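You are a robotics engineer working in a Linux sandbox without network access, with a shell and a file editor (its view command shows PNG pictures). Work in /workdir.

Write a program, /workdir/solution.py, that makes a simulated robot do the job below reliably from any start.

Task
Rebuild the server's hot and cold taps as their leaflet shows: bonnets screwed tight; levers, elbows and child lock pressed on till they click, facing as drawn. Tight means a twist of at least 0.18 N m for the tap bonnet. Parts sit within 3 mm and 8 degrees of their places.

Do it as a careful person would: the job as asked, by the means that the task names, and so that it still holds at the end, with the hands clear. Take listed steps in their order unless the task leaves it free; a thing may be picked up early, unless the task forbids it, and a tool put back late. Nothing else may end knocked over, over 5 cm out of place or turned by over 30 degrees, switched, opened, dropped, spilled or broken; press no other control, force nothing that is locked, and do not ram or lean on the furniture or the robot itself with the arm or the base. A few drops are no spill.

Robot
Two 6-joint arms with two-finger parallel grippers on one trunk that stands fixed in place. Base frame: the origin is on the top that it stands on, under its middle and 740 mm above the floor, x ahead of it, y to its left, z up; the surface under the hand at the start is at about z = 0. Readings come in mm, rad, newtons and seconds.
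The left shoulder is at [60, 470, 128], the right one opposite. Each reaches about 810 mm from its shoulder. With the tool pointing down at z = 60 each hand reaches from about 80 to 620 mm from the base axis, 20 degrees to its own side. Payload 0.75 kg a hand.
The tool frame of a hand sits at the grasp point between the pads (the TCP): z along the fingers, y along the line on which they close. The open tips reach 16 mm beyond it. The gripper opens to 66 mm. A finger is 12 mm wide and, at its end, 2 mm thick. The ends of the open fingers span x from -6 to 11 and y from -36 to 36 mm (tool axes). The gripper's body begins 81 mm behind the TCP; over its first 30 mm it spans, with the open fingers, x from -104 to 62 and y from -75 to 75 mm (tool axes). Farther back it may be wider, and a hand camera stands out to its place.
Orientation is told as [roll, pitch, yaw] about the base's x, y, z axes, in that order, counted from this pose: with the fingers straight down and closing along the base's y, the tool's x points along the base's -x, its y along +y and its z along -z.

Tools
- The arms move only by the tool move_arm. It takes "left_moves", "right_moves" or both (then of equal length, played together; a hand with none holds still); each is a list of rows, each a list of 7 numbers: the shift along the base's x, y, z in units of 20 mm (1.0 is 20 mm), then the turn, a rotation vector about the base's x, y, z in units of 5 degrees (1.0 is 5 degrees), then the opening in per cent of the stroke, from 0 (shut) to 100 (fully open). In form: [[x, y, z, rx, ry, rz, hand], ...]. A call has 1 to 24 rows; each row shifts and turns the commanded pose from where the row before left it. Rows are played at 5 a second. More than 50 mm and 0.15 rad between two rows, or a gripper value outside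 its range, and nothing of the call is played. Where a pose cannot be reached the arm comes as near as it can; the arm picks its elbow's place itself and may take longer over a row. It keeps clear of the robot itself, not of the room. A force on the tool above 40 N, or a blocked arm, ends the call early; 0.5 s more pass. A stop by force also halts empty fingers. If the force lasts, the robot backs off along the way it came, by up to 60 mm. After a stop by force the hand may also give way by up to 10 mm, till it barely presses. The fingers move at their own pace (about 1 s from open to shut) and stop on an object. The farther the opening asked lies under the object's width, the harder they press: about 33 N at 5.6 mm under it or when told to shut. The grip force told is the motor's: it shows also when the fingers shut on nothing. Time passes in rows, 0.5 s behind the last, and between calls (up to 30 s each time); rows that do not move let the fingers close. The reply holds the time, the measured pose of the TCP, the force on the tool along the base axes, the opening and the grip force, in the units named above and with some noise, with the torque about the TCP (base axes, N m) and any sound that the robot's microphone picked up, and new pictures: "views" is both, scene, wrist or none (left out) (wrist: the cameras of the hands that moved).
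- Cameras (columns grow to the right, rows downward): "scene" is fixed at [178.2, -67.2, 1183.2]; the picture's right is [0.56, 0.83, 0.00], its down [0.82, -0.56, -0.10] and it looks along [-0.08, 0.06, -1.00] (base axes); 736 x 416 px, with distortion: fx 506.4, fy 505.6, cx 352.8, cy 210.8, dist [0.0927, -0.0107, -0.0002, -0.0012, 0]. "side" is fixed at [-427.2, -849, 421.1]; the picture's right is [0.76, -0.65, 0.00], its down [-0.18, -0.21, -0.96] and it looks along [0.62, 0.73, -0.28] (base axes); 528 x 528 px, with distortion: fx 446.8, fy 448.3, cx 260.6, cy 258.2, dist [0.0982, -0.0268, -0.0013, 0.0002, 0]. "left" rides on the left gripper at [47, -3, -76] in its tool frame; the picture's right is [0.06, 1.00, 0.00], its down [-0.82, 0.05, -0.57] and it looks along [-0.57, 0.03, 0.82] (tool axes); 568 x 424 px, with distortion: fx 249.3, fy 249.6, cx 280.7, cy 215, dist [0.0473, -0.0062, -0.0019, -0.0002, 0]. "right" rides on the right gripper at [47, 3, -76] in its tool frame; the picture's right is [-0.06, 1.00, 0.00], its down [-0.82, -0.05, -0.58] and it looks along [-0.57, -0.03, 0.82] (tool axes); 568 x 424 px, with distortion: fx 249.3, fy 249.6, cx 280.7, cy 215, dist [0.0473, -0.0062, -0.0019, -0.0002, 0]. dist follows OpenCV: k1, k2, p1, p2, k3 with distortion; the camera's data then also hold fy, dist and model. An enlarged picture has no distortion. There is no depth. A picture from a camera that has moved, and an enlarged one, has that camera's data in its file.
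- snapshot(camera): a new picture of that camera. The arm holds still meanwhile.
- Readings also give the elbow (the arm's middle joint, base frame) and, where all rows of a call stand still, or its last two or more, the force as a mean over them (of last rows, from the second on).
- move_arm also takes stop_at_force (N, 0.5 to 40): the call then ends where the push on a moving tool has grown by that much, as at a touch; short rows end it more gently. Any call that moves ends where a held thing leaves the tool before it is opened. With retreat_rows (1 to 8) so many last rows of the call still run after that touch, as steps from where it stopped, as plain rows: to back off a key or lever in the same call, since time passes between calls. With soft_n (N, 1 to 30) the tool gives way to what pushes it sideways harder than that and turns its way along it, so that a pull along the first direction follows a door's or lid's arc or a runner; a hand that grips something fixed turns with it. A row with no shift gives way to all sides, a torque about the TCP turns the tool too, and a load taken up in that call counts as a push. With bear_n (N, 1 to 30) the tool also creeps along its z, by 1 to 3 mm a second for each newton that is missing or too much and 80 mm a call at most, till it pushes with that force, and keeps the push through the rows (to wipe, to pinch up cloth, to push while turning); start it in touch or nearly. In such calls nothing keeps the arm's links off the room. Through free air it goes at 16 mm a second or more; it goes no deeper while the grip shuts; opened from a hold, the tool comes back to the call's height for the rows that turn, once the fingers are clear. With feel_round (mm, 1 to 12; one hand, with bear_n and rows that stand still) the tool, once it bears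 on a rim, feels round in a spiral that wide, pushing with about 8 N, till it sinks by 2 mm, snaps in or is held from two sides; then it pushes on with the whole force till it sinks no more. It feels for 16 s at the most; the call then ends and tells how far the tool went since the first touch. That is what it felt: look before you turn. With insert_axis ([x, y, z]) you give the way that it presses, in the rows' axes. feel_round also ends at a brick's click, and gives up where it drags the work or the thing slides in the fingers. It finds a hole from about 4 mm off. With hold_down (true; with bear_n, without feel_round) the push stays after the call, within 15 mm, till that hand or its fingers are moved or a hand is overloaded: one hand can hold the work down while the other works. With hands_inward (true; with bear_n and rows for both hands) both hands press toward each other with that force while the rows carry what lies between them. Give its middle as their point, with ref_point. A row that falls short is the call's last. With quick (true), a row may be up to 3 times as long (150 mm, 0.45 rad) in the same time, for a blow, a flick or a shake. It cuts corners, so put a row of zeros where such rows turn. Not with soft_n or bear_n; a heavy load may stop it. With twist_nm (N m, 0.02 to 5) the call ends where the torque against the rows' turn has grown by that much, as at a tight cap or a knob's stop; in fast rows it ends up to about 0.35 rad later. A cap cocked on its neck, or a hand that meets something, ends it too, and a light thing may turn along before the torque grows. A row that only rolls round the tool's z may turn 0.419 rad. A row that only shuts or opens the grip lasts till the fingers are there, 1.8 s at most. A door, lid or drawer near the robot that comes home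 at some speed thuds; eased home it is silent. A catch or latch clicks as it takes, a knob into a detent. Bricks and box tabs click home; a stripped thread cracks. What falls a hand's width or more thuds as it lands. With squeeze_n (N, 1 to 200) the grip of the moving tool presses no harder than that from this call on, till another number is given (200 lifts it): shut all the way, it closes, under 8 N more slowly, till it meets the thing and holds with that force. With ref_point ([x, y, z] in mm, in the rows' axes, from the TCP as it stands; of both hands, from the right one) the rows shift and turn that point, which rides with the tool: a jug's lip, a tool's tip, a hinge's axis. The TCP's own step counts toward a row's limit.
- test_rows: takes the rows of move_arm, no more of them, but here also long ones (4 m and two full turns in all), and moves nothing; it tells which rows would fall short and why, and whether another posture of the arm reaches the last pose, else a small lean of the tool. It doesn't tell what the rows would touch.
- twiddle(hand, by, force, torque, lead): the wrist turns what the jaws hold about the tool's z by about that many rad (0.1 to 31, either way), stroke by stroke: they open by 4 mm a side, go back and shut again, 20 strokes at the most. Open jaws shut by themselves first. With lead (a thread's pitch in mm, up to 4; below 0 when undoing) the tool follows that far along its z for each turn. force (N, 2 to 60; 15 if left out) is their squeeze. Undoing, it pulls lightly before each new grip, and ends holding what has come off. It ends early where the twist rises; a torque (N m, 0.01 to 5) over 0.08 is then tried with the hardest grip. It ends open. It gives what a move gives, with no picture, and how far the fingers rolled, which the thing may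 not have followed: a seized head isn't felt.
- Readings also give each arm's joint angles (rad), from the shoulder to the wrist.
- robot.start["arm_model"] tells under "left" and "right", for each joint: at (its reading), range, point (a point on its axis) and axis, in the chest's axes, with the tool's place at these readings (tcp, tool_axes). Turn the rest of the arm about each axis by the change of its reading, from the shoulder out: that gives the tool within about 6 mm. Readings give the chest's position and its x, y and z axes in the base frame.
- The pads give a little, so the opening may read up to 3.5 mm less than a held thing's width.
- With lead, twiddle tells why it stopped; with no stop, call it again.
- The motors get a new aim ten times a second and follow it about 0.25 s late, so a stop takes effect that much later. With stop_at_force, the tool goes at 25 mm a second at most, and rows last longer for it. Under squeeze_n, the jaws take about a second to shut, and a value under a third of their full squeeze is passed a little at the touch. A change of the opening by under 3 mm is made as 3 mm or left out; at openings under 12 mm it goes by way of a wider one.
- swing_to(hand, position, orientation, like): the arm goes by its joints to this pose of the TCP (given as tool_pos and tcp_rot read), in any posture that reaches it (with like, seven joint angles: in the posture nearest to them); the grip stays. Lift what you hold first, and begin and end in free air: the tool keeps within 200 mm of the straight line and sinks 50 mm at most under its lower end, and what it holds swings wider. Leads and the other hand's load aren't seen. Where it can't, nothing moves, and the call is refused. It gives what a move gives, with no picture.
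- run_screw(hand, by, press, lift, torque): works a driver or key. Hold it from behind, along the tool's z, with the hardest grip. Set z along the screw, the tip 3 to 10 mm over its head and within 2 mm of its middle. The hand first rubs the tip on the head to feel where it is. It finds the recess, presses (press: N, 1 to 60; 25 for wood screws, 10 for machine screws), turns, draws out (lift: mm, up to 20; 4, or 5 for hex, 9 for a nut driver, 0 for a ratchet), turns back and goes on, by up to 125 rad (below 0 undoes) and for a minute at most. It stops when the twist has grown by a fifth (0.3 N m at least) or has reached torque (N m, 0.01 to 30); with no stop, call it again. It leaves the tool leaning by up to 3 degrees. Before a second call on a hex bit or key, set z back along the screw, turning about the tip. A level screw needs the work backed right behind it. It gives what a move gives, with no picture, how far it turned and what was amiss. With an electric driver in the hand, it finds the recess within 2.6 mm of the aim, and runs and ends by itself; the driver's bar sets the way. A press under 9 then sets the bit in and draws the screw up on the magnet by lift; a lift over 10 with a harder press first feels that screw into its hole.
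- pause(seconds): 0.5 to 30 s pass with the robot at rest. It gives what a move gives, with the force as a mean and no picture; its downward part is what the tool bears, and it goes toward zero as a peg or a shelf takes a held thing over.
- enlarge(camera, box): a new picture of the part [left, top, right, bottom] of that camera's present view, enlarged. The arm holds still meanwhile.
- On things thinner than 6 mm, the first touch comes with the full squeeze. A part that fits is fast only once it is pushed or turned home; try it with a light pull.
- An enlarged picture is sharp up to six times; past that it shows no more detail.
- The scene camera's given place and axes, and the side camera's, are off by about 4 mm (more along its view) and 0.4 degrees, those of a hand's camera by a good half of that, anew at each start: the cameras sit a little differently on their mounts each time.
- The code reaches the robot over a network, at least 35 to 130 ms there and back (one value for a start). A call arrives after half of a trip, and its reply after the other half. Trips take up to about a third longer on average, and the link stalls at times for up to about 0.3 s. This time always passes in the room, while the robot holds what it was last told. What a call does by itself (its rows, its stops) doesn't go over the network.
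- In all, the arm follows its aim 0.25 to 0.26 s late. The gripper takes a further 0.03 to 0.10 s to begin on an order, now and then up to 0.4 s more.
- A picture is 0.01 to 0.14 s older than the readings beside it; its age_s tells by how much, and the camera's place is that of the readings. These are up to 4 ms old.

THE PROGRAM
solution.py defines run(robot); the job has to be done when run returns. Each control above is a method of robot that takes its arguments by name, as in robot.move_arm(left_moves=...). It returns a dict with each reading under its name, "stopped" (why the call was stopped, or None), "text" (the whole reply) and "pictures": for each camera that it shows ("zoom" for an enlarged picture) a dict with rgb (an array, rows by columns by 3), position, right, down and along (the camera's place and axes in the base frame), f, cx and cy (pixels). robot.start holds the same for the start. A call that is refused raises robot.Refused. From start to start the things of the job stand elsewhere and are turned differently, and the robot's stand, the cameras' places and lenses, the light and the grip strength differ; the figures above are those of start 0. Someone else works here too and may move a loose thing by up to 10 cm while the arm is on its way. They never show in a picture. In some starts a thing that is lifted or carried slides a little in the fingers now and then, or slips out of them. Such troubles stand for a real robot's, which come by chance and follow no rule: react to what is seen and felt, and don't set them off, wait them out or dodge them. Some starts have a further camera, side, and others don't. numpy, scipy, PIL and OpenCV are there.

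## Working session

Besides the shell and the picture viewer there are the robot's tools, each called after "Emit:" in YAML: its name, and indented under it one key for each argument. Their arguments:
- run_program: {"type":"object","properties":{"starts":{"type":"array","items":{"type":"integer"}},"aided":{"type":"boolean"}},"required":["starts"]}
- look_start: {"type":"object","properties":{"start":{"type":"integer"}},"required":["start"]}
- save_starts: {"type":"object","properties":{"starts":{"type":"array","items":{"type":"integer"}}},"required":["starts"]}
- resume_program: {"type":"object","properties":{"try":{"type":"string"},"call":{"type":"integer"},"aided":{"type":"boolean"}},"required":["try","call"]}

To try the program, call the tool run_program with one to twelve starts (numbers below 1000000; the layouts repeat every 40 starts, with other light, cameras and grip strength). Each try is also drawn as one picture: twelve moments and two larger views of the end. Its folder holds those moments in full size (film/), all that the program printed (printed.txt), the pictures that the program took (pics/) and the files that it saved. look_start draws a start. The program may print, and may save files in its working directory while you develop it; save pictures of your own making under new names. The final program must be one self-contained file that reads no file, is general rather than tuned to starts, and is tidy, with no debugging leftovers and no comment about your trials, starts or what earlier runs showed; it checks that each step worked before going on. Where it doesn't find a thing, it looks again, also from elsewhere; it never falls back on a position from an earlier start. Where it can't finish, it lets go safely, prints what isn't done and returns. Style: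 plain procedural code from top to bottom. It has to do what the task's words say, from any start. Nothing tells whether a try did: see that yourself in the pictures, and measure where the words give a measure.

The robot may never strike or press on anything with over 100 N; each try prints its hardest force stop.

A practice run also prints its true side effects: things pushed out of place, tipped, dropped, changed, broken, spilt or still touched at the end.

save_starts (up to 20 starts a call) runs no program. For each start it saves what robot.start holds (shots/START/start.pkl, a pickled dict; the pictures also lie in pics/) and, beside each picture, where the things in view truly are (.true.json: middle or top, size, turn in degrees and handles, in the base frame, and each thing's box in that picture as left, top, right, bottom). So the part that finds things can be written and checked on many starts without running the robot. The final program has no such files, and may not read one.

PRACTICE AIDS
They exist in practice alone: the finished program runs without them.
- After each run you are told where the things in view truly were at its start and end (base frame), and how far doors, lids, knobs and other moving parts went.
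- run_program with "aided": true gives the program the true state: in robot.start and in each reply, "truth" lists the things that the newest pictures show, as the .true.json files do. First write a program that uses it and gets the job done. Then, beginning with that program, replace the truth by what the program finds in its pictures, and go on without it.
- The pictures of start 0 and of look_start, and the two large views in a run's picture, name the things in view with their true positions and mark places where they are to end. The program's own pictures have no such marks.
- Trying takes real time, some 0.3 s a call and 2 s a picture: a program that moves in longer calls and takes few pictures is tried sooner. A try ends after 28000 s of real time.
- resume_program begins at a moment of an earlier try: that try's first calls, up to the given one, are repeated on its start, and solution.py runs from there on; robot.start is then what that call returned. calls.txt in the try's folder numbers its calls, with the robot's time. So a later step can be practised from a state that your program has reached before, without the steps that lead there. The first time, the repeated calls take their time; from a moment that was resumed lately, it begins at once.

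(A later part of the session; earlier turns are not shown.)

```bash
cd /workdir && cat src/f_calibration.py src/g_finding.py src/h_planning.py src/i_handling.py
```

```text
# ------------------------------------------------------------------------------- calibration

def measure_mount(arm, view):
    """Sets the camera's place on the hand by where it sees the finger tips."""
    view.pose, view.mask = arm.given_mount, np.zeros_like(view.mask)
    shape = [drawn(points) for points in finger_points(FINGER_EDGE, arm.width)]
    tips = frame((0, 0, 16))
    _, shift = best_shift(view, shape, np.eye(4), view.f / 10, view.f / 249, 1.0)
    found = fit(view, shape, np.eye(4), tips, (5, 5, 5, 0.2, 0.2, 0.2),
                swung(view, np.eye(4), tips[:3, 3], shift), step=0.7)
    if found.quality > 0.6:
        arm.mount = inv(found.pose) @ arm.given_mount
    return found.quality > 0.6


def unit_corners(job):
    return apply(job.unit, [(x, y, z) for x in (-40, 96) for y in (-120, 120) for z in (0, 80)])


def pointing(arm, target, lean, roll, in_tool):
    """The tool leaning away from the shoulder, with a target at some place in its frame."""
    outward = heading(target - arm.shoulder)
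    pose = frame(target, (0, 0, outward)) @ frame(degrees=(0, -lean, 0))
    return pose @ frame(degrees=(0, 0, roll)) @ pose_of(FINGERS_DOWN, 0) @ frame(-np.array(in_tool))


def sight_unit(job, arm, first):
    """Where the hand's camera sees the tap unit, with the weights of that measurement."""
    view = hand_view(job, arm, None if first else unit_corners(job))
    about = job.unit @ UNIT_MIDDLE
    trials = []
    for roll in (-6, -3, 0, 3, 6) if first else (0,):
        pose = about @ frame(degrees=(0, 0, roll)) @ inv(UNIT_MIDDLE)
        score, shift = best_shift(view, UNIT, pose, 70 if first else 30, 2, 3.0)
        trials.append((score, swung(view, pose, about[:3, 3], shift)))
    start = max(trials, key=lambda trial: trial[0])[1]
    found = fit(view, UNIT, start, start @ UNIT_MIDDLE, (20, 20, 20, 5, 5, 5), step=1.5)
    if found.quality < 0.5 or found.count < 200:
        return None
    floor = np.diag(np.r_[[0.4] * 3, np.radians([0.1] * 3)] ** 2)
    return Record(arm=arm, reading=arm.q - arm.offsets,
                  seen=inv(arm.pose) @ found.pose @ UNIT_MIDDLE,
                  weights=inv(np.linalg.cholesky(4 * found.covariance + floor)))


def adjust(job, sightings, rough):
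    """Finds the joint offsets and the unit's pose that explain all sightings best."""
    def unpack(x):
        return x[:12].reshape(2, 6), rough @ motion(np.r_[x[12:14], 0, 0, 0, x[14]])

    def misfit(x):
        offsets, pose = unpack(x)
        errors = [x / np.r_[np.radians([1.2, 1.2, 1.2, 3, 3, 3] * 2), 8, 8, 0.01]]
        for s in sightings:
            tool = tool_pose(s.arm, s.reading + offsets[HANDS.index(s.arm.hand)])
            errors.append(s.weights @ six_of(inv(pose @ UNIT_MIDDLE) @ tool @ s.seen))
        return np.concatenate(errors)

    solved = least_squares(misfit, np.zeros(15), loss="soft_l1", f_scale=2.0, x_scale="jac")
    offsets, job.unit = unpack(solved.x)
    for arm, found in zip(job.arms, offsets):
        arm.offsets = found
    take_readings(job, job.reply)
    return solved.fun[15:].reshape(-1, 6)


def calibrate(job):
    """Each arm looks at the tap unit from several sides."""
    rough, sightings = job.unit, []
    for arm in job.arms:
        take_turn(job, arm)
        count = 0
        for lean, roll, distance in [(20, 0, 135), (5, 40, 120), (35, 0, 110), (5, -40, 120),
                                     (25, 25, 160), (25, -25, 160), (10, 0, 180)]:
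            middle = (job.unit @ UNIT_MIDDLE)[:3, 3]
            q = joints_for(arm, np.array([pointing(arm, middle, lean + more, roll, (15, 0, distance))
                                          for more in range(0, 40, 5)]))
            q = q[in_range(arm, q) & (q[:, 2] > 0.55) & (clearance(job, arm, q, STROKE) > 20)]
            if count == 4 or not len(q) or not travel(job, arm, q[0], STROKE):
                continue
            sighting = sight_unit(job, arm, count == 0)
            if sighting:
                sightings.append(sighting)
                adjust(job, sightings, rough)
                count += 1
        if count < 2:
            return False
    return True



# ----------------------------------------------------------------------------------- finding

def thing(name, pose, quality=1.0, doubt=3.0):
    """side: the tap that it is fitted to; doubt: the margin that the arms keep from it."""
    return Record(kind=name, pose=pose, quality=quality, doubt=doubt, side=None, held=None)


def place_of(part):
    return apply(part.pose, middle_of(SHAPES[part.kind]))


def loose(job, name):
    return [part for part in job.things if part.kind == name and part.side is None]


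def forget(job, gone):
    job.things = [part for part in job.things if not any(part is other for other in gone)]


def fitted_pieces(job, without=None):
    return [piece for part in job.things if part.side is not None and part is not without
            for piece in placed(SHAPES[part.kind], part.pose)]


def floor_at(job, point):
    """The height of the top, plate or block under a point."""
    slabs = placed(UNIT[1:2], job.unit)
    slabs += [placed(SHAPES["block"], block.pose)[0] for block in loose(job, "block")]
    return max([0.0] + [2 * slab.half[2] for slab in slabs
                        if distance_to(slab, np.r_[point[:2], slab.half[2]]) < 0])


def resting(name, rest):
    """A part's pose at rest on the origin, with its middle straight above that."""
    turn = pose_of(Rotation.from_euler("XYZ", rest, degrees=True).as_matrix(), 0)
    middle = apply(turn, middle_of(SHAPES[name]))
    return frame((-middle[0], -middle[1], -heights_of(SHAPES[name], turn)[0])) @ turn


def headings_for(name, rest, step):
    return (0,) if KINDS[name].round and rest[1] == 0 else range(0, 360, step)


def coloured(view, name):
    """Which pixels have a part's colour."""
    light, a, b = np.moveaxis(view.lab, 2, 0)
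    values = light, np.hypot(a, b), np.degrees(np.arctan2(b, a)) % 360
    return np.all([(v >= low) & (v <= high) for v, (low, high) in zip(values, KINDS[name].colour)], 0)


def colour_share(view, name, pose, screens=()):
    """How much of a part has its colour, as far as it is in sight."""
    points = apply(pose, inner_points(SHAPES[name]))
    points = points[in_sight(view, points) & ~hidden_by(screens, points, view.pose[:3, 3])]
    x, y = np.round(pixels(view, points)).astype(int).T
    return float(coloured(view, name)[y, x].mean()) if len(points) else 0.0


def mask_known(job, view):
    """Ignores the robot, the leaflet and what stands on the unit's plate."""
    pieces = [(piece, 6) for piece in robot_body(job)]
    pieces += [(piece, 1.5) for piece in placed(UNIT[:1] + UNIT[2:], job.unit) + fitted_pieces(job)]
    pieces += [(placed(SHAPES["leaflet"], board.pose)[0], 4) for board in loose(job, "leaflet")]
    for piece, margin in pieces:
        points = hull_points(piece) if piece.form != "drawn" else np.zeros((0, 3))
        points = points[apply(inv(view.pose), points)[:, 2] > 40]
        if len(points):
            mask_out(view, points, margin * scale_at(view, points.mean(0)))


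def likely_places(job, view, name, scale):
    """Points on the top where there are edges of a part's colour, the likeliest first."""
    size = norm(np.ptp(inner_points(SHAPES[name])[:, :2], axis=0))
    edges = np.maximum(edge_responses(view, 1), 0).max(0)
    near = np.ones((int(1.5 * scale) * 2 + 1,) * 2, np.uint8)
    signs = edges * cv2.dilate(coloured(view, name).astype(np.uint8), near)
    signs = cv2.GaussianBlur(signs * (cv2.dilate(view.mask, near) == 0), (0, 0), 0.3 * size * scale)
    around = cv2.dilate(signs, np.ones((int(0.6 * size * scale) * 2 + 1,) * 2, np.uint8))
    y, x = np.nonzero((signs >= around) & (signs > 0.012))
    height = middle_of(SHAPES[name])[2] + PEDESTAL[2] * (name == "ring")
    places = [on_plane(view, (x[i], y[i]), height) for i in np.argsort(-signs[y, x])]
    return [p for p in places if p[0] > -160
            and min(norm(p[:2] - arm.shoulder[:2]) for arm in job.arms) < 660][:10]


def identify(job, view, name, place, rests, reach):
    """The best fit of a part at rest near some place, or None."""
    shape, floor, fits = SHAPES[name], floor_at(job, place), []
    pixel, grain = pixels(view, place), max(0.8, 1.2 / scale_at(view, place))
    for height in {floor, PEDESTAL[2]} if name == "ring" else {floor}:
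        for rest in rests:
            at_rest = resting(name, rest)
            foot = on_plane(view, pixel, height + apply(at_rest, middle_of(shape))[2])
            poses = [frame((*foot[:2], height), (0, 0, turn)) @ at_rest
                     for turn in headings_for(name, rest, 12)]
            found = locate(view, shape, poses, reach, grain * (1 + (len(poses) > 1)),
                           (4, 4, 0.7, 1, 1, 7))
            whole = sum(len(edges_of(piece, apply(inv(found.pose), view.pose[:3, 3]), 1)[0])
                        for piece in shape)
            seen = in_sight(view, apply(found.pose, inner_points(shape))).mean()
            if seen > 0.7 and colour_share(view, name, found.pose) > 0.45:
                fits.append(thing(name, found.pose, found.quality))
    best = max(fits, key=lambda part: part.quality, default=None)
    return best if best and best.quality > 0.55 else None

# ---------------------------------------------------------------------------------- planning

ROOM_FOR_FINGERS = 11.0


def seat_of(job, name, side, height=None, turn=0):
    """The pose of a fitted part, or of one held over its place."""
    spec = KINDS[name]
    height = spec.seat if height is None else height
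    return job.unit @ frame((spec.x, side * TAP_Y, height), (0, 0, turn))


def ways_to_hold(part):
    """Grips from above with a level closing line: the tool's poses in the part's frame."""
    ways = []
    for point, width, turns in KINDS[part.kind].holds:
        for turn in turns:
            start = frame(point, (0, 0, turn))
            if abs((part.pose @ start)[2, 1]) > 0.2:
                continue
            for lean in np.arange(-180, 180, 7.5):
                grip = start @ frame(degrees=(0, lean, 0)) @ pose_of(FINGERS_DOWN, 0) @ frame(-PINCH)
                if (part.pose @ grip)[2, 2] < -0.55:
                    ways.append(Record(grip=grip, width=width, lean=lean, point=point))
    return ways


def posture_costs(job, arm, poses, width, without, rise):
    """How awkward it is to come down to some tool poses; infinite where it can't be done."""
    low, high = joints_for(arm, poses), joints_for(arm, lifted(poses, rise))
    costs = np.full(len(poses), np.inf)
    ok = in_range(arm, low) & in_range(arm, high) & (high[:, 2] > 0.42)
    if ok.any():
        low, high = low[ok], high[ok]
        room = clearance(job, arm, np.vstack([low, (low + high) / 2, high]), width, without)
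        room = room.reshape(3, -1)
        lean = angle_between(poses[ok, :3, 2], [0, 0, -1])
        cost = ((lean / 35) ** 2 + (low[:, 5] / 2.2) ** 2 + (low[:, 3] / 1.0) ** 2
                + (np.maximum(0.8 - high[:, 2], 0) / 0.3) ** 2
                + np.maximum(low[:, 4] - 1.95, 0) * 3
                + 1.5 * np.exp(-np.maximum(room[0], 0) / 3)
                + 1.5 * np.exp(-np.maximum(room[2], 0) / 6))
        costs[ok] = np.where(room.min(0) > 0, cost, np.inf)
    return costs


def plan_move(job, arm, part, goals, extra, rise):
    """The best grip on a part from which the arm can bring it to one of some poses."""
    ways = ways_to_hold(part)
    for width in {way.width for way in ways}:
        alike = [way for way in ways if way.width == width]
        poses = part.pose @ np.array([way.grip for way in alike])
        above = heights_of(SHAPES[part.kind], part.pose)[1] + 25 - apply(part.pose, alike[0].point)[2]
        costs = posture_costs(job, arm, poses, width + ROOM_FOR_FINGERS, [part], above)
        for way, cost in zip(alike, costs):
            way.cost = cost
    best, tried = Record(cost=np.inf), set()
    for way in sorted(ways, key=lambda way: way.cost):
        if way.cost >= best.cost:
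            break
        if KINDS[part.kind].round and way.lean in tried:
            continue
        tried.add(way.lean)
        under = [thing for thing in job.things if thing is part]
        costs = way.cost + extra + posture_costs(job, arm, goals @ way.grip, way.width + 7, under, rise)
        if costs.min() < best.cost:
            best = Record(cost=costs.min(), arm=arm, part=part, way=way, goal=goals[costs.argmin()],
                          pick_cost=way.cost)
    return best


def plan_fitting(job, part, side, arms):
    spec = KINDS[part.kind]
    turns = np.arange(-180, 180, 15)
    goals = np.array([seat_of(job, part.kind, side, spec.let_go, turn) for turn in turns])
    extra = np.where(spec.round | (turns == 0), 0, 2.5 + np.abs(turns) / 90)
    rise = max(spec.mouth, 108 * (part.kind == "ring")) + 12 - spec.let_go
    return min((plan_move(job, arm, part, goals, extra, rise) for arm in arms),
               key=lambda plan: plan.cost)


# ---------------------------------------------------------------------------------- handling

def settle(job, arm, goal, across=0.6, along=1.0, tries=5):
    """Corrects the tool's place till its pinch is near enough to where it should be."""
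    for _ in range(tries):
        error = apply(arm.pose, PINCH) - apply(goal, PINCH)
        if norm(error[:2]) < across and abs(error[2]) < along:
            return True
        if not glide(job, arm, goal, 6.0):
            break
    return False


def look_at_part(job, arm, part, reach):
    """Fits a loose part in a close picture; it keeps its height and its way up."""
    shape = SHAPES[part.kind]
    middle = apply(part.pose, middle_of(shape))
    view = hand_view(job, arm, round_about(middle, 28 + reach))
    scale = view.f / norm(middle - view.pose[:3, 3])
    trials = []
    for turn in (0,) if KINDS[part.kind].round and part.pose[2, 2] > 0.9 else range(-18, 19, 6):
        pose = frame(middle, (0, 0, turn)) @ frame(-middle) @ part.pose
        score, shift = best_shift(view, shape, pose, reach * scale, max(1, round(scale / 2)), 1.0)
        trials.append((score, slid(view, pose, middle, shift)))
    pose = max(trials, key=lambda trial: trial[0])[1]
    return fit(view, shape, pose, frame(apply(pose, middle_of(shape))), (4, 4, 2, 0.6, 0.6, 6),
               step=0.6)


def held_shape(arm, part):
    """Rubber is flattened between the fingers."""
    spec = KINDS[part.kind]
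    share = min(arm.width / spec.holds[0][1], 1.0) if spec.soft else 1.0
    return placed(SHAPES[part.kind], inv(part.held) @ np.diag([1, share, 1, 1]) @ part.held)


def look_in_hand(arm, part, view, screens=(), touched=False):
    """Fits the held part anew. It may have slid between the pads, or swung about them."""
    shape, about = held_shape(arm, part), arm.pose @ frame(PINCH)
    widths = (9, 6, 4, 2.5, 1.5, 1, 1)
    found = fit(view, shape, arm.pose @ part.held, about, (1, 0.3, 1, 1.5, 3, 1.5), None, widths,
                0.6, screens)
    if touched and found.quality < 0.85 * part.quality:
        scale = view.f / norm(about[:3, 3] - view.pose[:3, 3])
        trials = []
        for swing in range(-32, 33, 8):
            for depth in (-4, 0, 4):
                pose = about @ frame((0, 0, depth), (0, swing, 0)) @ frame(-PINCH) @ part.held
                score, shift = best_shift(view, shape, pose, 4 * scale, 3, 1.0, screens)
                trials.append((score, swung(view, pose, about[:3, 3], shift)))
        for _, pose in sorted(trials, key=lambda trial: -trial[0])[:3]:
            other = fit(view, shape, pose, about, (2, 0.6, 2.5, 2, 5, 2), None, widths, 0.6, screens)
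            if other.quality > found.quality + 0.05:
                found = other
    if found.quality > 0.35:
        part.held, part.quality = inv(arm.pose) @ found.pose, (part.quality + found.quality) / 2
    return found


def stir_down(job, arm, start, goal, radius, rows=20):
    """Lowers the tool in small circles, so that the held part's edge doesn't stick on a rim."""
    share = np.arange(1, rows + 1) / rows
    angle, size = np.arange(rows) * 2 * np.pi / 5, radius * np.minimum(1, 2 * (1 - share))
    places = start[:3, 3] + np.outer(share, goal[:3, 3] - start[:3, 3])
    places[:, :2] += size[:, None] * np.c_[np.cos(angle), np.sin(angle)]
    path = joints_for(arm, pose_of(np.tile(goal[:3, :3], (rows, 1, 1)), places))
    return follow(job, arm, path, free=False)
```

```bash
cd /workdir && cat harness.py exp19.py ds.py t25.py build.py sf.py mont.py
```

```text
"""dev only: logging proxy + monkeypatches"""
import sys,os,pickle,time,traceback,json
os.environ.setdefault('OMP_NUM_THREADS','1'); os.environ.setdefault('OPENBLAS_NUM_THREADS','1')
import numpy as np, cv2
cv2.setNumThreads(1)
np.set_printoptions(precision=2,suppress=True,linewidth=220)
OUT=None; STATE=dict(n=0,k=0,t=0,truth=None,dir='.')
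def P(*a):
    print('%6.1f #%d'%(STATE['t'],STATE['n']),*a,file=OUT,flush=True)
def extra(r): return [l for l in r['text'].split('\n') if l and not l.startswith(('stops so far','left_','right_','chest','time','left joints','right joints'))]
def strip(r):
    e=dict(r); e['pictures']={c:{k:v for k,v in p.items() if k!='rgb'} for c,p in r.get('pictures',{}).items()}; return e
class Proxy:
    def __init__(s,robot):
        global OUT
        s._r=robot; s.start=robot.start; s.Refused=robot.Refused; OUT=open('out.txt','w'); s._f=open('calls.pkl','wb')
        STATE['truth']=robot.start.get('truth'); pickle.dump(('start',{},robot.start),s._f)
    def __getattr__(s,name):
        def call(**kw):
            STATE['n']+=1
            try: r=getattr(s._r,name)(**kw)
            except s.Refused as e:
                P('REFUSED',name,e); pickle.dump((name,kw,str(e)),s._f); s._f.flush(); STATE['n']-=0; raise
            e=strip(r)
            for c,p in r.get('pictures',{}).items(): e['pictures'][c]['png']=cv2.imencode('.png',p['rgb'],[cv2.IMWRITE_PNG_COMPRESSION,1])[1].tobytes()
            pickle.dump((name,kw,e),s._f); s._f.flush()
            STATE['t']=r.get('time',STATE['t'])
            if r.get('truth'): STATE['truth']=r['truth']
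            if name not in('enlarge','snapshot'):
                x=extra(r)
                if x or r.get('stopped'): P('  <%s>'%name,{k:v for k,v in kw.items() if 'moves' not in k and k not in('like','position','orientation')},' | '.join(x).replace('; the commanded pose is now the measured one',' [cmd=meas]').replace('(the readings are from after the stop)',''))
            return r
        return call
def read_calls(d):
    f=open(d+'/calls.pkl','rb')
    while True:
        try: yield pickle.load(f)
        except EOFError: return
def unpng(r):
    for p in r.get('pictures',{}).values():
        if 'png' in p: p['rgb']=cv2.imdecode(np.frombuffer(p['png'],np.uint8),1)
    return r
class Diverged(BaseException): pass
class Replay:
    class Refused(Exception): pass
    def __init__(s,d,out=sys.stdout):
        global OUT
        OUT=out; s._it=read_calls(d); s.start=next(s._it)[2]; STATE['truth']=s.start.get('truth')
    def __getattr__(s,name):
        def call(**kw):
            STATE['n']+=1
            try: n,k,r=next(s._it)
            except StopIteration: raise Diverged('end')
            if n!=name: raise Diverged(f"call {STATE['n']}: {name} vs logged {n}")
            if isinstance(r,str): raise s.Refused(r)
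            STATE['t']=r.get('time',STATE['t'])
            if r.get('truth'): STATE['truth']=r['truth']
            return unpng(r)
        return call
def draw(M,view,shape,pose,screens=(),col=(0,255,0),im=None,step=1.5):
    if im is None:
        im=np.ascontiguousarray(view.rgb[:,:,::-1]); m=cv2.morphologyEx(view.mask,cv2.MORPH_GRADIENT,np.ones((2,2),np.uint8)); im[m>0]=(255,120,0)
    pts,_=M.outline(view,shape,pose,step,screens)
    for x,y in M.pixels(view,M.apply(pose,pts)): cv2.circle(im,(int(x*8),int(y*8)),6,col,-1,cv2.LINE_AA,3)
    return im
def instrument(M,save=True):
    fit=M.fit; os.makedirs(STATE['dir']+'/fits',exist_ok=True)
    def fit2(view,shape,pose,about,spread,*a,**k):
        f=fit(view,shape,pose,about,spread,*a,**k)
        name=next((n for n,s in M.SHAPES.items() if len(s)==len(shape) and s[0].half is shape[0].__dict__.get('half')),'unit' if shape is M.UNIT else 'other')
        if STATE.get('quiet'): return f
        d=M.six_of(np.linalg.inv(about)@f.pose@np.linalg.inv(pose)@about); STATE['k']+=1
        P('  fit%d'%STATE['k'],name,'q%.2f'%f.quality,'n',f.count,'d',d[:3].round(1),np.degrees(d[3:]).round(1),'at',f.pose[:3,3].round(1))
        if save: cv2.imwrite(STATE['dir']+'/fits/%03d.jpg'%STATE['k'],draw(M,view,shape,f.pose,k.get('screens',())),[cv2.IMWRITE_JPEG_QUALITY,88])
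        return f
    M.fit=fit2
def truth(name,near=None):
    t=[t for t in STATE['truth'] or [] if name in t['name']]
    if near is not None: t.sort(key=lambda t:np.linalg.norm(np.array(t['centre'])-near))
    return t
from exp3 import *
def tiles(job,camera,lens,n):
    size=np.array(lens.size,float); w=size/n*1.12
    for i in range(n):
        for j in range(n):
            c=(size-w)*[i/(n-1),j/(n-1)]; yield c,c+w
def run(robot):
    S=int(os.getcwd().split('start')[-1]); robot=H.Proxy(robot); st=robot.start
    job=Record(robot=robot,arms=[M.make_arm(st,h) for h in M.HANDS],things=[],unit=None); M.take_readings(job,st)
    for arm in job.arms: P(M.measure_mount(arm,M.make_view(st['pictures'][arm.hand])))
    for arm in job.arms:
        renew_order(job,arm); a=drawn_in(arm,arm.q[0]); b=drawn_in(arm,.3*arm.side)
        follow(job,arm,np.vstack([joint_line(arm,arm.q,a),joint_line(arm,a,b)]))
    v=make_view(robot.snapshot(camera='scene')['pictures']['scene'])
    f=locate(v,UNIT,[frame((x,y,0),(0,0,a)) for x in (200,340) for y in (-120,0,120) for a in (-8,0,8)],85,3,(15,15,.1,.01,.01,5),keep=3); job.unit=f.pose
    P(f.quality,calibrate(job),job.unit[:3,3])
    for arm in job.arms: park(job,arm)
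    log=[]
    def keep(tag,view): log.append((tag,H.STATE['n'],view.pose,np.packbits(view.mask),[(a.q,a.width) for a in job.arms]))
    keep('scene',make_view(robot.snapshot(camera='scene')['pictures']['scene']))
    g=np.array([(x,y,0) for x in range(-100,600,20) for y in range(-520,521,20)]); u=pixels(v,g)
    for lo,hi in tiles(job,'scene',v,4):
        if ((u>lo)&(u<hi)).all(1).sum()>5: keep('tile',make_view(robot.enlarge(camera='scene',box=[int(x) for x in np.r_[lo,hi]])['pictures']['zoom']))
    things=[to_thing(t) for t in truth_things(S%40)]; rng=np.random.default_rng(S)
    for arm in job.arms:
        take_turn(job,arm)
        for sw,r,lean in ((-45,260,0),(-95,260,-20)):
            p=arm.shoulder*[1,1,0]+[r*np.cos(np.radians(sw)),r*np.sin(np.radians(sw))*arm.side,290]
            travel(job,arm,joints_for(arm,pointing(arm,p,lean,0,(0,0,0))),STROKE); keep('wide',hand_view(job,arm))
            for lo,hi in tiles(job,arm.hand,arm.lens,2): keep('wtile',make_view(robot.enlarge(camera=arm.hand,box=[int(x) for x in np.r_[lo,hi]])['pictures']['zoom'],arm.pose@arm.mount))
        for t in things:
            if t.kind in('stem','spring','ring') and t.centre[1]*arm.side>0 and t.centre[0]<430:
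                q=joints_for(arm,pointing(arm,t.centre*[1,1,0],0,0,(3,0,115)))
                if in_range(arm,q) and clearance(job,arm,q[None],STROKE)>5: travel(job,arm,q,STROKE); keep('close',hand_view(job,arm,round_about(t.centre,75)))
    job.robot=None; pickle.dump((job,log),open('log.pkl','wb'))
import harness as H, main as M, pickle, numpy as np, json, glob
from main import *
STARTS=[210,212,214,232,226,217,222,228,234,231,229,202]
NAMES={'valve cup':'cup','valve stem':'stem','valve spring':'spring','sealing ring':'ring','tap bonnet':'bonnet','inlet elbow':'elbow','red tap lever':'red lever','blue tap lever':'blue lever','child lock button':'lock','tap parts block':'block','tap leaflet':'leaflet'}
def truth(s):
    out=[]
    for f in glob.glob('/workdir/shots/%d/pics/*.true.json'%(s%40)):
        for t in json.load(open(f))['things']:
            if not any(o['name']==t['name'] and o['centre']==t['centre'] for o in out): t['kind']=NAMES[t['name']]; out.append(t)
    return out
def load(s,tags):
    d='/workdir/runs/032_start%d'%s; job,log=pickle.load(open(d+'/log.pkl','rb')); want={l[1]:l for l in log if l[0] in tags}; out=[]
    for n,(name,kw,r) in enumerate(H.read_calls(d)):
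        if n in want:
            tag,_,pose,mask,qs=want[n]; p=list(H.unpng(r)['pictures'].values())[0]; v=make_view(p,pose); v.tag=tag; v.qs=qs; v.cam=kw['camera']
            v.mask|=np.unpackbits(mask)[:v.mask.size].reshape(v.mask.shape); out.append(v)
    return job,out
from ds import *
import time,sys,collections
from multiprocessing import Pool
def one(s):
    job,vs=load(s,('scene',sys.argv[1])); tr=truth(s); out=[]
    for a,(q,w) in zip(job.arms,vs[0].qs): a.q=q
    sc=vs[0]; f=locate(sc,UNIT,[job.unit],15,2,(15,15,5,.5,.5,2)); fix=job.unit@inv(f.pose); sc.pose=fix@sc.pose
    g=locate(sc,SHAPES['leaflet'],[frame((x,y,0),(0,0,a)) for x in (400,500) for y in (-150,0,150) for a in range(-12,13,3)],85,6,(15,15,.1,.01,.01,5),keep=5)
    job.things=[thing('leaflet',g.pose)] if g.quality>.55 else []
    t0=time.process_time(); nc=collections.Counter()
    for i,v in enumerate(vs[1:]):
        if v.cam=='scene': v.pose=fix@v.pose
        mask_known(job,v); scale=scale_at(v,on_plane(v,np.array(v.size)/2,0))
        for k,spec in KINDS.items():
            for p in likely_places(job,v,k,scale):
                nc[k]+=1
                r=identify(job,v,k,p,spec.rests[:spec.usual],12)
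                if r:
                    c=place_of(r); t=min((t for t in tr if t['kind'] not in('block','leaflet')),key=lambda t:norm(t['centre'][:2]-c[:2])); d=norm(t['centre'][:2]-c[:2])
                    out.append((k,r.quality,t['kind'] if d<16 else None,tuple(t['centre']),d,c,i,r.pose[2,2]))
    miss=[(t['kind'],t['centre']) for t in tr if t['kind'] in KINDS and not any(o[0]==o[2]==t['kind'] and o[3]==tuple(t['centre']) for o in out)]
    false=[(o[0],round(o[1],2),o[2],o[5].round().tolist(),o[6]) for o in out if o[0]!=o[2] and not any(p[0]==p[2] and p[3]==o[3] and o[2] and p[1]>o[1] for p in out)]
    best={}
    for o in out:
        if o[0]==o[2]: best[o[3]]=max(best.get(o[3],(0,)),(round(o[1],2),o[0],round(o[4])))
    return s,round(time.process_time()-t0),sum(nc.values()),'leaf %.2f'%g.quality,'MISS',miss if sys.argv[1]!='close' else '','FALSE',false,'weak',[(b[0],b[1],b[2]) for b in best.values() if b[0]<.68]
with Pool(2) as p:
    for r in p.imap(one,STARTS): print(*[str(x).replace('np.float64','') for x in r])
import glob,sys
def build(out='/workdir/main.py'):
    open(out,'w').write(''.join(open(f).read() for f in sorted(glob.glob('/workdir/src/[a-z]_*.py'))).rstrip()+'\n')
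if __name__=='__main__': build(*sys.argv[1:])
import sys,cv2
from mont import montage
d=sys.argv[1]; d=d if '/' in d else 'runs/'+d
ks=[int(k) for k in sys.argv[2].split(',')]
montage([cv2.imread(f'{d}/fits/{k:03d}.jpg') for k in ks],'tmp/a.png',int(sys.argv[3]) if len(sys.argv)>3 else 3,float(sys.argv[4]) if len(sys.argv)>4 else 1,ks)
import sys, cv2, numpy as np
def montage(files, out, cols=3, scale=1.0, labels=None):
    ims=[]
    for i,f in enumerate(files):
        im=cv2.imread(f) if isinstance(f,str) else f
        if scale!=1: im=cv2.resize(im,None,fx=scale,fy=scale,interpolation=cv2.INTER_AREA if scale<1 else cv2.INTER_CUBIC)
        im=im.copy()
        if labels: cv2.putText(im,str(labels[i]),(4,16),cv2.FONT_HERSHEY_SIMPLEX,0.55,(0,0,0),3); cv2.putText(im,str(labels[i]),(4,16),cv2.FONT_HERSHEY_SIMPLEX,0.55,(0,255,255),1)
        ims.append(im)
    h=max(i.shape[0] for i in ims); w=max(i.shape[1] for i in ims)
    rows=(len(ims)+cols-1)//cols
    M=np.zeros((rows*h,cols*w,3),np.uint8)
    for k,im in enumerate(ims):
        r,c=divmod(k,cols); M[r*h:r*h+im.shape[0],c*w:c*w+im.shape[1]]=im
    cv2.imwrite(out,M)
```

```bash
cd /workdir && cat exp3.py exp9.py exp13.py
```

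```text
import sys; sys.path.insert(0,'/workdir')
import harness as H, main as M, numpy as np, pickle, json, glob, os
from harness import P
from main import *
from exp1 import setup
NAMES={'valve cup':'cup','valve stem':'stem','valve spring':'spring','sealing ring':'ring','tap bonnet':'bonnet','inlet elbow':'elbow','red tap lever':'red lever','blue tap lever':'blue lever','child lock button':'lock','tap parts block':'block','tap leaflet':'leaflet'}
M.SHAPES['block']=[box((75,28,3),frame((0,0,3))),turned([(8,14),(19,14)],at=frame((48,0,0))),turned([(8,14),(19,14)],at=frame((-48,0,0)))]
M.SHAPES['leaflet']=[box((210,3,164),frame((0,0,133),(-36,0,0)))]
def truth_things(start):
    out=[]
    for f in glob.glob('/workdir/shots/%d/pics/*.true.json'%start):
        for t in json.load(open(f))['things']:
            if not any(o['name']==t['name'] and o['centre']==t['centre'] for o in out): out.append(t)
    return out
def to_thing(t):
    k=NAMES[t['name']]; c=np.array(t['centre']); T=frame((c[0],c[1],t['foot_top_z'][0]),(0,0,t['yaw']))
    if 'lever' in k: T=T@frame(degrees=(0,0,90))@frame((20.5,0,0))
    return Record(kind=k,pose=T,doubt=2.0,side=None,centre=c)
def TT(name,near):
    t=H.truth(name,near)[:1]
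    return [(x['centre'],x['yaw'],x['tilt'],x['foot_top_z']) for x in t]
def FULL(k): return next(n for n,v in NAMES.items() if v==k)
def sided(job,P0,k=6):
    st=job.robot.start['pictures']['side']; v=make_view(st)
    p=take_picture(job,'side',v,pixels(v,round_about(P0,45)),k)
    H.STATE['k']+=1; H.cv2.imwrite('fits/%03d.jpg'%H.STATE['k'],p['rgb'][:,:,::-1]); P('  side pic',H.STATE['k'])
def err(arm,goal):
    e=apply(arm.pose,PINCH)-apply(goal,PINCH); return e.round(1),round(float(np.degrees(norm(six_of(inv(goal)@arm.pose)[3:]))),1)
def pick(job,part,side,arms=None):
    plan=plan_fitting(job,part,side,arms or job.arms)
    if plan.cost==np.inf: P('NO PLAN',part.kind); return None
    arm=plan.arm; take_turn(job,arm); shape=SHAPES[part.kind]; spec=KINDS[part.kind]
    P('==',part.kind,side,arm.hand,'cost %.1f %.1f'%(plan.cost,plan.pick_cost),'lean',plan.way.lean,joints_for(arm,part.pose@plan.way.grip),joints_for(arm,plan.goal@plan.way.grip))
    up=top_of(shape,part.pose)+22-apply(part.pose,plan.way.point)[2]
    travel(job,arm,joints_for(arm,lifted(part.pose@plan.way.grip,up)),STROKE)
    f=look_at_part(job,arm,part,14); part.pose=f.pose
    goal=part.pose@plan.way.grip
    arm.opening=plan.way.width+ROOM_FOR_FINGERS
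    glide(job,arm,lifted(goal,up-14)); P('over',*err(arm,lifted(goal,up-14)))
    f=look_at_part(job,arm,part,4); part.pose=f.pose; goal=part.pose@plan.way.grip
    glide(job,arm,lifted(goal,1.5),6); P('down',*err(arm,goal)); settle(job,arm,goal,0.8,1.0); P('settled',*err(arm,goal))
    set_grip(job,arm,0,squeeze_n=spec.squeeze); P('grip',arm.width,job.reply[arm.hand+'_gripper_force'],*err(arm,goal))
    part.held=inv(arm.pose)@part.pose; part.held[1,3]-=apply(part.held,plan.way.point)[1]
    glide(job,arm,lifted(arm.pose,30),8); P('lifted',arm.width,job.reply[arm.hand+'_gripper_force'])
    view=hand_view(job,arm,round_about(apply(arm.pose@part.held,middle_of(shape)),30)); part.quality=.75; look_in_hand(arm,part,view)
    P('truth',TT(FULL(part.kind),arm.pose[:3,3]),'est',apply(arm.pose@part.held,middle_of(shape)).round(1))
    return plan
def aim(job,arm,part,plan,unit,side,height):
    spec=KINDS[part.kind]; turn=heading((inv(job.unit)@plan.goal)[:3,0])
    T=unit@frame((spec.x,side*TAP_Y,height),(0,0,turn))@inv(part.held)
    if spec.round:
        d=heading((plan.goal@plan.way.grip)[:3,1])-heading(T[:3,1]); T=unit@frame((spec.x,side*TAP_Y,height),(0,0,turn+d))@inv(part.held)
    return T
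def bring(job,plan,side):
    arm,part=plan.arm,plan.part; spec=KINDS[part.kind]; shape=SHAPES[part.kind]
    top=max(spec.mouth,108*(part.kind in('ring','bonnet')))
    travel(job,arm,joints_for(arm,aim(job,arm,part,plan,job.unit,side,top+14)),load=load_balls(shape,part.held),without=[part])
    unit=job.unit
    for h in (top+14,spec.mouth+4):
        T=aim(job,arm,part,plan,unit,side,h)
        if h<top+10: glide(job,arm,T,6)
        P('at',h,*err(arm,T),arm.width)
        tap=apply(unit,(spec.x,side*TAP_Y,72))
        view=hand_view(job,arm,None if h>top+10 else np.vstack([round_about(tap,40),round_about(apply(arm.pose@part.held,middle_of(shape)),22)]))
        look_in_hand(arm,part,view)
        scr=placed(shape,arm.pose@part.held)+[p for t in job.things if t.side for p in placed(SHAPES[t.kind],t.pose)]
        f=fit(view,UNIT,job.unit,frame(tap),(3,3,1.5,.4,.4,.4),step=1.0,screens=scr); unit=f.pose
    return unit
def lower(job,plan,side,unit):
    arm,part=plan.arm,plan.part; spec=KINDS[part.kind]
    T=aim(job,arm,part,plan,unit,side,spec.mouth+2); glide(job,arm,T,3); P('mouth',*err(arm,T)); settle(job,arm,T,0.5,2.0); P('mouth',*err(arm,T),job.reply[arm.hand+'_ft_force'])
    T=aim(job,arm,part,plan,unit,side,spec.let_go); glide(job,arm,T,3,free=False); P('lowered',*err(arm,T),job.reply[arm.hand+'_ft_force'],arm.width)
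def release(job,plan,side,unit,up=35):
    arm,part=plan.arm,plan.part; spec=KINDS[part.kind]; shape=SHAPES[part.kind]
    set_grip(job,arm,plan.way.width+8); glide(job,arm,lifted(arm.pose,up),10)
    if not arm.order_known: renew_order(job,arm)
    part.side=side; part.pose=seat_of(job,part.kind,side,turn=heading((inv(job.unit)@plan.goal)[:3,0])); part.doubt=0
    check(job,arm,part,unit)
def check(job,arm,part,unit):
    shape=SHAPES[part.kind]; T=unit@inv(job.unit)@part.pose; mid=apply(T,middle_of(shape)); view=hand_view(job,arm,round_about(mid,35))
    scr=placed(UNIT,unit)+[p for t in job.things if t.side and t is not part for p in placed(SHAPES[t.kind],unit@inv(job.unit)@t.pose)]
    fit(view,shape,T,frame(mid),(1,1,4,2,2,5),screens=scr,step=.6)
    P('RESULT',part.kind,TT(FULL(part.kind),mid),'tap',apply(job.unit,(KINDS[part.kind].x,part.side*48,0))[:2].round(1))
    sided(job,mid)
def begin(robot,start):
    robot=H.Proxy(robot); H.instrument(M); g=globals(); g['fit']=M.fit
    job=setup(robot); job.things=[to_thing(t) for t in truth_things(start)]
    if not any(t.kind=='leaflet' for t in job.things) and start==0: job.things.append(Record(kind='leaflet',pose=frame((506,142,0),(0,0,-92)),doubt=8,side=None))
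    for arm in job.arms: park(job,arm)
    H.STATE['quiet']=1; calibrate(job); H.STATE['quiet']=0
    return job
def checkpoint(job,name):
    r=job.robot; rep=job.reply; job.robot=None; pickle.dump((job,H.STATE['n'],r.start),open(name+'.pkl','wb')); job.robot=r; P('CHECKPOINT',name,H.STATE['n'])
def both(job,name):
    parts=[t for t in job.things if t.kind==name and not t.side]; parts.sort(key=lambda t:-t.pose[1,3])
    return zip(parts,(HOT,COLD))
def run(robot):
    job=begin(robot,int(os.getcwd().split('start')[-1])%40)
    for name in ('cup','stem','spring','ring'):
        for part,side in both(job,name):
            plan=pick(job,part,side)
            if not plan: continue
            unit=bring(job,plan,side); lower(job,plan,side,unit); release(job,plan,side,unit)
        checkpoint(job,name)
from exp3 import *
import exp3
def F(job,arm): return np.array(job.reply[arm.hand+'_ft_force'])
def insert(job,plan,side,bias=0.0,r=0.0):
    arm,part=plan.arm,plan.part; spec=KINDS[part.kind]
    unit=bring(job,plan,side)
    Y=unit_(arm.pose[:3,1]*[1,1,0]); X=np.cross(Y,[0,0,-1]); U=frame(X*bias)@unit
    T0=aim(job,arm,part,plan,U,side,spec.mouth+1.5); glide(job,arm,T0,3); settle(job,arm,T0,0.5,1.5); e0=err(arm,T0)[0]; F0=F(job,arm)
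    T=aim(job,arm,part,plan,U,side,spec.let_go); stir_down(job,arm,T0,T,r); P('LOWERED',e0,err(arm,T),(F(job,arm)-F0).round(0),arm.width)
    return unit
unit_=M.unit
def run(robot):
    S=int(os.getcwd().split('start')[-1])
    job=begin(robot,S%40); KINDS['cup'].squeeze=5
    for name in ('cup','stem','spring'):
        for part,side in both(job,name):
            plan=pick(job,part,side)
            if not plan: continue
            u=insert(job,plan,side,*{'cup':(.7,1.2)}.get(name,(0,0.6))); release(job,plan,side,u)
    checkpoint(job,'springs')
from exp10 import *
from exp10 import _sg
exp3.set_grip=_sg
KINDS['ring'].let_go=76; KINDS['ring'].soft=False; KINDS['ring'].holds=[((0,0,-4.5),36.8,ALL_ROUND)]
def pick_ring(job,part,side):
    plan=plan_fitting(job,part,side,job.arms); arm=plan.arm; take_turn(job,arm); shape=SHAPES['ring']; w=35.35
    travel(job,arm,joints_for(arm,lifted(part.pose@plan.way.grip,28)),STROKE)
    for k in range(6):
        part.pose=look_at_part(job,arm,part,12).pose; goal=part.pose@plan.way.grip
        arm.opening=43; glide(job,arm,lifted(goal,12),8); glide(job,arm,lifted(goal,.5),4); settle(job,arm,goal,.7,1.2)
        _sg(job,arm,w,squeeze_n=200); a=(arm.width,job.reply[arm.hand+'_gripper_force'])
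        part.held=inv(arm.pose)@part.pose; part.held[1,3]=0
        if not glide(job,arm,lifted(goal,20),3): glide(job,arm,lifted(goal,20),3)
        view=hand_view(job,arm,round_about(apply(arm.pose,PINCH),30)); part.quality=.75
        f=M.fit(view,shape,arm.pose@part.held,arm.pose@frame(PINCH),(1,.5,3,2,3,1),None,(12,9,6,4,2.5,1.5,1,1),.6)
        P('RING',w,a,arm.width,TT('sealing ring',arm.pose[:3,3]),'held z',(inv(arm.pose)@f.pose)[2,3])
        if f.quality>.5: part.held=inv(arm.pose)@f.pose; return plan
        w+=-.15 if a[0]>35.8 else .1 if a[0]<35.6 else 0
        _sg(job,arm,50)
def ring(job,part,side,r):
    plan=pick_ring(job,part,side); arm=plan.arm
    u=insert(job,plan,side,0,r); tap=apply(u,(0,side*48,78)); snap(job,arm,tap,30); P(TT('sealing ring',tap))
    release(job,plan,side,u)
def run(robot):
    job=resume(robot,'018_start0/springs')
    for (part,side),r in zip(both(job,'ring'),(0,1)): ring(job,part,side,r)
    checkpoint(job,'rings')
```

```bash
cd /workdir && cat exp15.py exp16.py exp17.py exp18.py
```

```text
from exp14 import *
from exp10 import _sg
def screw(job,arm,part,u,side,z,force=12,twist=.3,n=6):
    tap=apply(u,(0,side*48,0))
    at=lambda roll,h:pointing(arm,tap+[0,0,h],0,-np.degrees(roll),(2,0,14))
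    def turn(a,b,h0,h1,step,**k):
        n=int(abs(a-b)/step)+1
        return follow(job,arm,joints_for(arm,np.array([at(r,h) for r,h in zip(np.linspace(a,b,n+1)[1:],np.linspace(h0,h1,n+1)[1:])])),**k)
    P(joints_for(arm,at(1,100)))
    travel(job,arm,joints_for(arm,at(-2.4,z+40)),46); glide(job,arm,at(-2.4,z+11),5)
    for k in range(n):
        settle(job,arm,at(-2.4,z+11),1,1.5); _sg(job,arm,0,squeeze_n=force); P('grip',arm.width,job.reply[arm.hand+'_gripper_force'],TQ(job,arm))
        for a,b in((-2.4,-.8),(-.8,.8),(.8,2.4)):
            ok=turn(a,b,z+10.5,z+10,.135,free=False,twist_nm=twist); z-=.5; snap(job,arm,tap+[0,0,90],30)
            P('  turned',ok,arm.q[5].round(2),(joints_for(arm,arm.order)[5]-arm.q[5]+arm.offsets[5]).round(3),(apply(arm.pose,(2,0,14))-tap).round(1),F(job,arm),TQ(job,arm),TT('tap bonnet',tap))
            if not ok: break
        r=arm.q[5]; _sg(job,arm,46)
        if not ok: break
        turn(r,-2.4,z+11,z+11,.135)
    return at,turn,z
def run(robot):
    job=resume(robot,'027_start0/bonnet1'); arm=job.arms[0]; part=[t for t in job.things if t.kind=='bonnet' and t.side][0]
    at,turn,z=screw(job,arm,part,job.unit,1,77)
    checkpoint(job,'tight')
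    r=arm.q[5]; turn(r,-2,z+11,z+11,.135); settle(job,arm,at(-2,z+11),1,1.5); _sg(job,arm,0,squeeze_n=200); tap=apply(job.unit,(0,48,88))
    for k in range(22):
        turn(-2+.02*k,-2+.02*k+.02,z+11,z+11,.1,free=False); snap(job,arm,tap,30)
        P('  creep',arm.q[5].round(3),(joints_for(arm,arm.order)[5]-arm.q[5]+arm.offsets[5]).round(3),TQ(job,arm),TT('tap bonnet',tap))
    _sg(job,arm,46)
from exp14 import *
from exp10 import _sg
def lying(c,yaw,up): return frame((c[0],c[1],8.8),(0,0,yaw))@frame(degrees=(90*up,0,0))@frame(degrees=(0,0,-5.3*up))@frame((-10,0,-14))@frame((0,up*0,0))
def find_elbow(job,arm,part):
    mid=part.centre+[4,3,0]; S=SHAPES['elbow']
    part.pose=lying(mid,0,1); part.doubt=8
    travel(job,arm,joints_for(arm,pointing(arm,mid,0,0,(3,0,60))),STROKE)
    v=hand_view(job,arm,round_about(mid,40)); sc=v.f/140
    r=[best_shift(v,S,T,12*sc,3,1.5)+(T,) for T in [lying(mid,y,u) for y in range(0,360,8) for u in (1,-1)]]
    s,sh,T=max(r,key=lambda x:x[0]); T=slid(v,T,mid,sh)
    part.pose=M.fit(v,S,T,frame(mid),(4,4,2,.5,.5,6)).pose; part.doubt=2; P(part.pose)
def press(job,arm,name,pt,opening,roll,depths):
    G=lambda h:pointing(arm,pt+[0,0,h],0,roll,(3.7,0,16))
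    travel(job,arm,joints_for(arm,G(25)),opening); glide(job,arm,G(4),4); settle(job,arm,G(4),.7,1.5); F0=F(job,arm)
    for d in depths:
        ok=glide(job,arm,G(-d),2,free=False); snap(job,arm,pt,35)
        P('press',d,ok,(apply(arm.pose,(3.7,0,16))-pt).round(1),(F(job,arm)-F0).round(0),TT(FULL(name),pt))
        if 'click' in job.reply['text'] or not ok: break
    glide(job,arm,G(30),6); snap(job,arm,pt,35); P('after',TT(FULL(name),pt))
def run(robot):
    job=resume(robot,'028_start0/tight'); L,R=job.arms
    glide(job,L,lifted(L.pose,50),8)
    for t in job.things:
        if t.kind=='bonnet' and t.side: t.pose=seat_of(job,'bonnet',1,71)
    part=max((t for t in job.things if t.kind=='elbow'),key=lambda t:t.centre[1])
    find_elbow(job,L,part)
    plan=pick(job,part,HOT,[L]); P('turn',heading((inv(job.unit)@plan.goal)[:3,0]))
    u=insert(job,plan,HOT,0,.6); release(job,plan,HOT,u)
    checkpoint(job,'elbow')
    press(job,L,'elbow',apply(u,(62,48,95)),0,0,(1,3,5,8,11,14,18,22))
    checkpoint(job,'elbowed')
    part=next(t for t in job.things if t.kind=='red lever')
    plan=pick(job,part,HOT,[R]); P('turn',heading((inv(job.unit)@plan.goal)[:3,0]))
    u=insert(job,plan,HOT,0,.6); release(job,plan,HOT,u)
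    checkpoint(job,'lever')
from exp16 import *
from exp10 import _sg
def run(robot):
    job=resume(robot,'029_start0/lever'); L,R=job.arms; take_turn(job,L); u=job.unit
    el=next(t for t in job.things if t.kind=='elbow' and t.side); el.pose=seat_of(job,'elbow',1,65,133)
    pt=apply(u,(62,48,80))
    # regrip from above and turn
    def G(yaw,h,flip=180): return u@frame((62,48,h),(0,0,yaw+flip))@pose_of(FINGERS_DOWN,0)@frame(-PINCH)
    P(joints_for(L,G(133,80)),joints_for(L,G(0,80)),joints_for(L,G(133,80,0)),joints_for(L,G(0,80,0)))
    fl=180 if in_range(L,joints_for(L,G(0,80))) and abs(joints_for(L,G(0,80))[5]-joints_for(L,G(133,80))[5])<3 else 0
    travel(job,L,joints_for(L,G(133,115,fl)),30); snap(job,L,pt); glide(job,L,G(133,78,fl),5); settle(job,L,G(133,78,fl),.7,1.5)
    _sg(job,L,0,squeeze_n=6); P('grip',L.width); snap(job,L,pt)
    glide(job,L,G(0,78,fl),5,free=False); snap(job,L,pt); P('turned',TT('inlet elbow',pt),L.width)
    _sg(job,L,30); glide(job,L,G(0,115,fl),8); snap(job,L,pt); P('turned',TT('inlet elbow',pt))
    checkpoint(job,'turned')
    press(job,L,'elbow',apply(u,(62,48,92)),0,0,(1,3,5,8,11,14,18,22,26))
    press(job,L,'red lever',apply(u,(0,48,116)),9,-20,(1,3,5,8,11,14,18,22,26))
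    checkpoint(job,'pressed')
    part=next(t for t in job.things if t.kind=='lock'); 
    for t in job.things:
        if t.kind=='red lever': t.pose=seat_of(job,'red lever',1,95)
    plan=pick(job,part,HOT,[L]); 
    u=insert(job,plan,HOT,0,.6); release(job,plan,HOT,u)
    checkpoint(job,'lock')
    press(job,L,'lock',apply(u,(0,48,130)),0,0,(1,3,5,8,11,14,18,22,26))
from exp16 import *
from exp10 import _sg
K=np.array([43,265,227,10,37,10.4])
def bent(arm,q,force):
    p=apply(tool_pose(arm,q),(3.7,0,16))
    J=np.array([(apply(tool_pose(arm,q+1e-4*d),(3.7,0,16))-p)/1e-4/1000 for d in np.eye(6)])
    return J@force/K
def press2(job,arm,name,pt,opening,roll,forces):
    G=lambda h:pointing(arm,pt+[0,0,h],0,roll,(3.7,0,16))
    arm.order_known=False; arm.lag*=0
    travel(job,arm,joints_for(arm,G(25)),opening); glide(job,arm,G(3),4); settle(job,arm,G(3),.7,1.5); F0=F(job,arm)
    glide(job,arm,G(-3),1.5,free=False); base=joints_for(arm,arm.order); q=arm.q.copy(); last=0
    P('touch',(apply(arm.pose,(3.7,0,16))-pt).round(1),(F(job,arm)-F0).round(0),F(job,arm))
    for f in forces:
        ok=play(job,arm,tool_pose(arm,np.array([base+bent(arm,q,[0,0,-x]) for x in [(last+f)/2,f,f,f,f,f]]))); last=f
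        P('press',f,ok,(apply(arm.pose,(3.7,0,16))-pt).round(1),F(job,arm),TQ(job,arm),TT(FULL(name),pt))
        if not ok: break
    if ok: play(job,arm,tool_pose(arm,np.array([base+bent(arm,q,[0,0,-x]) for x in [last*.6,last*.3,0]]))); P('eased',(apply(arm.pose,(3.7,0,16))-pt).round(1),F(job,arm))
    glide(job,arm,G(30),6); snap(job,arm,pt,35); P('after',TT(FULL(name),pt))
def run(robot):
    job=resume(robot,'030_start0/turned'); L,R=job.arms; u=job.unit
    press2(job,L,'elbow',apply(u,(62,48,92)),0,0,(4,8,12,16,20,24,28))
    press2(job,L,'red lever',apply(u,(0,48,114)),9,-20,(4,8,12,16,20,24,28,32,36))
    part=next(t for t in job.things if t.kind=='lock'); 
    for t in job.things:
        if t.kind=='red lever': t.pose=seat_of(job,'red lever',1,95)
    plan=pick(job,part,HOT,[L]); 
    u=insert(job,plan,HOT,0,.6); release(job,plan,HOT,u)
    press2(job,L,'lock',apply(u,(0,48,128)),0,0,(4,8,12,16,20,24,28))
```

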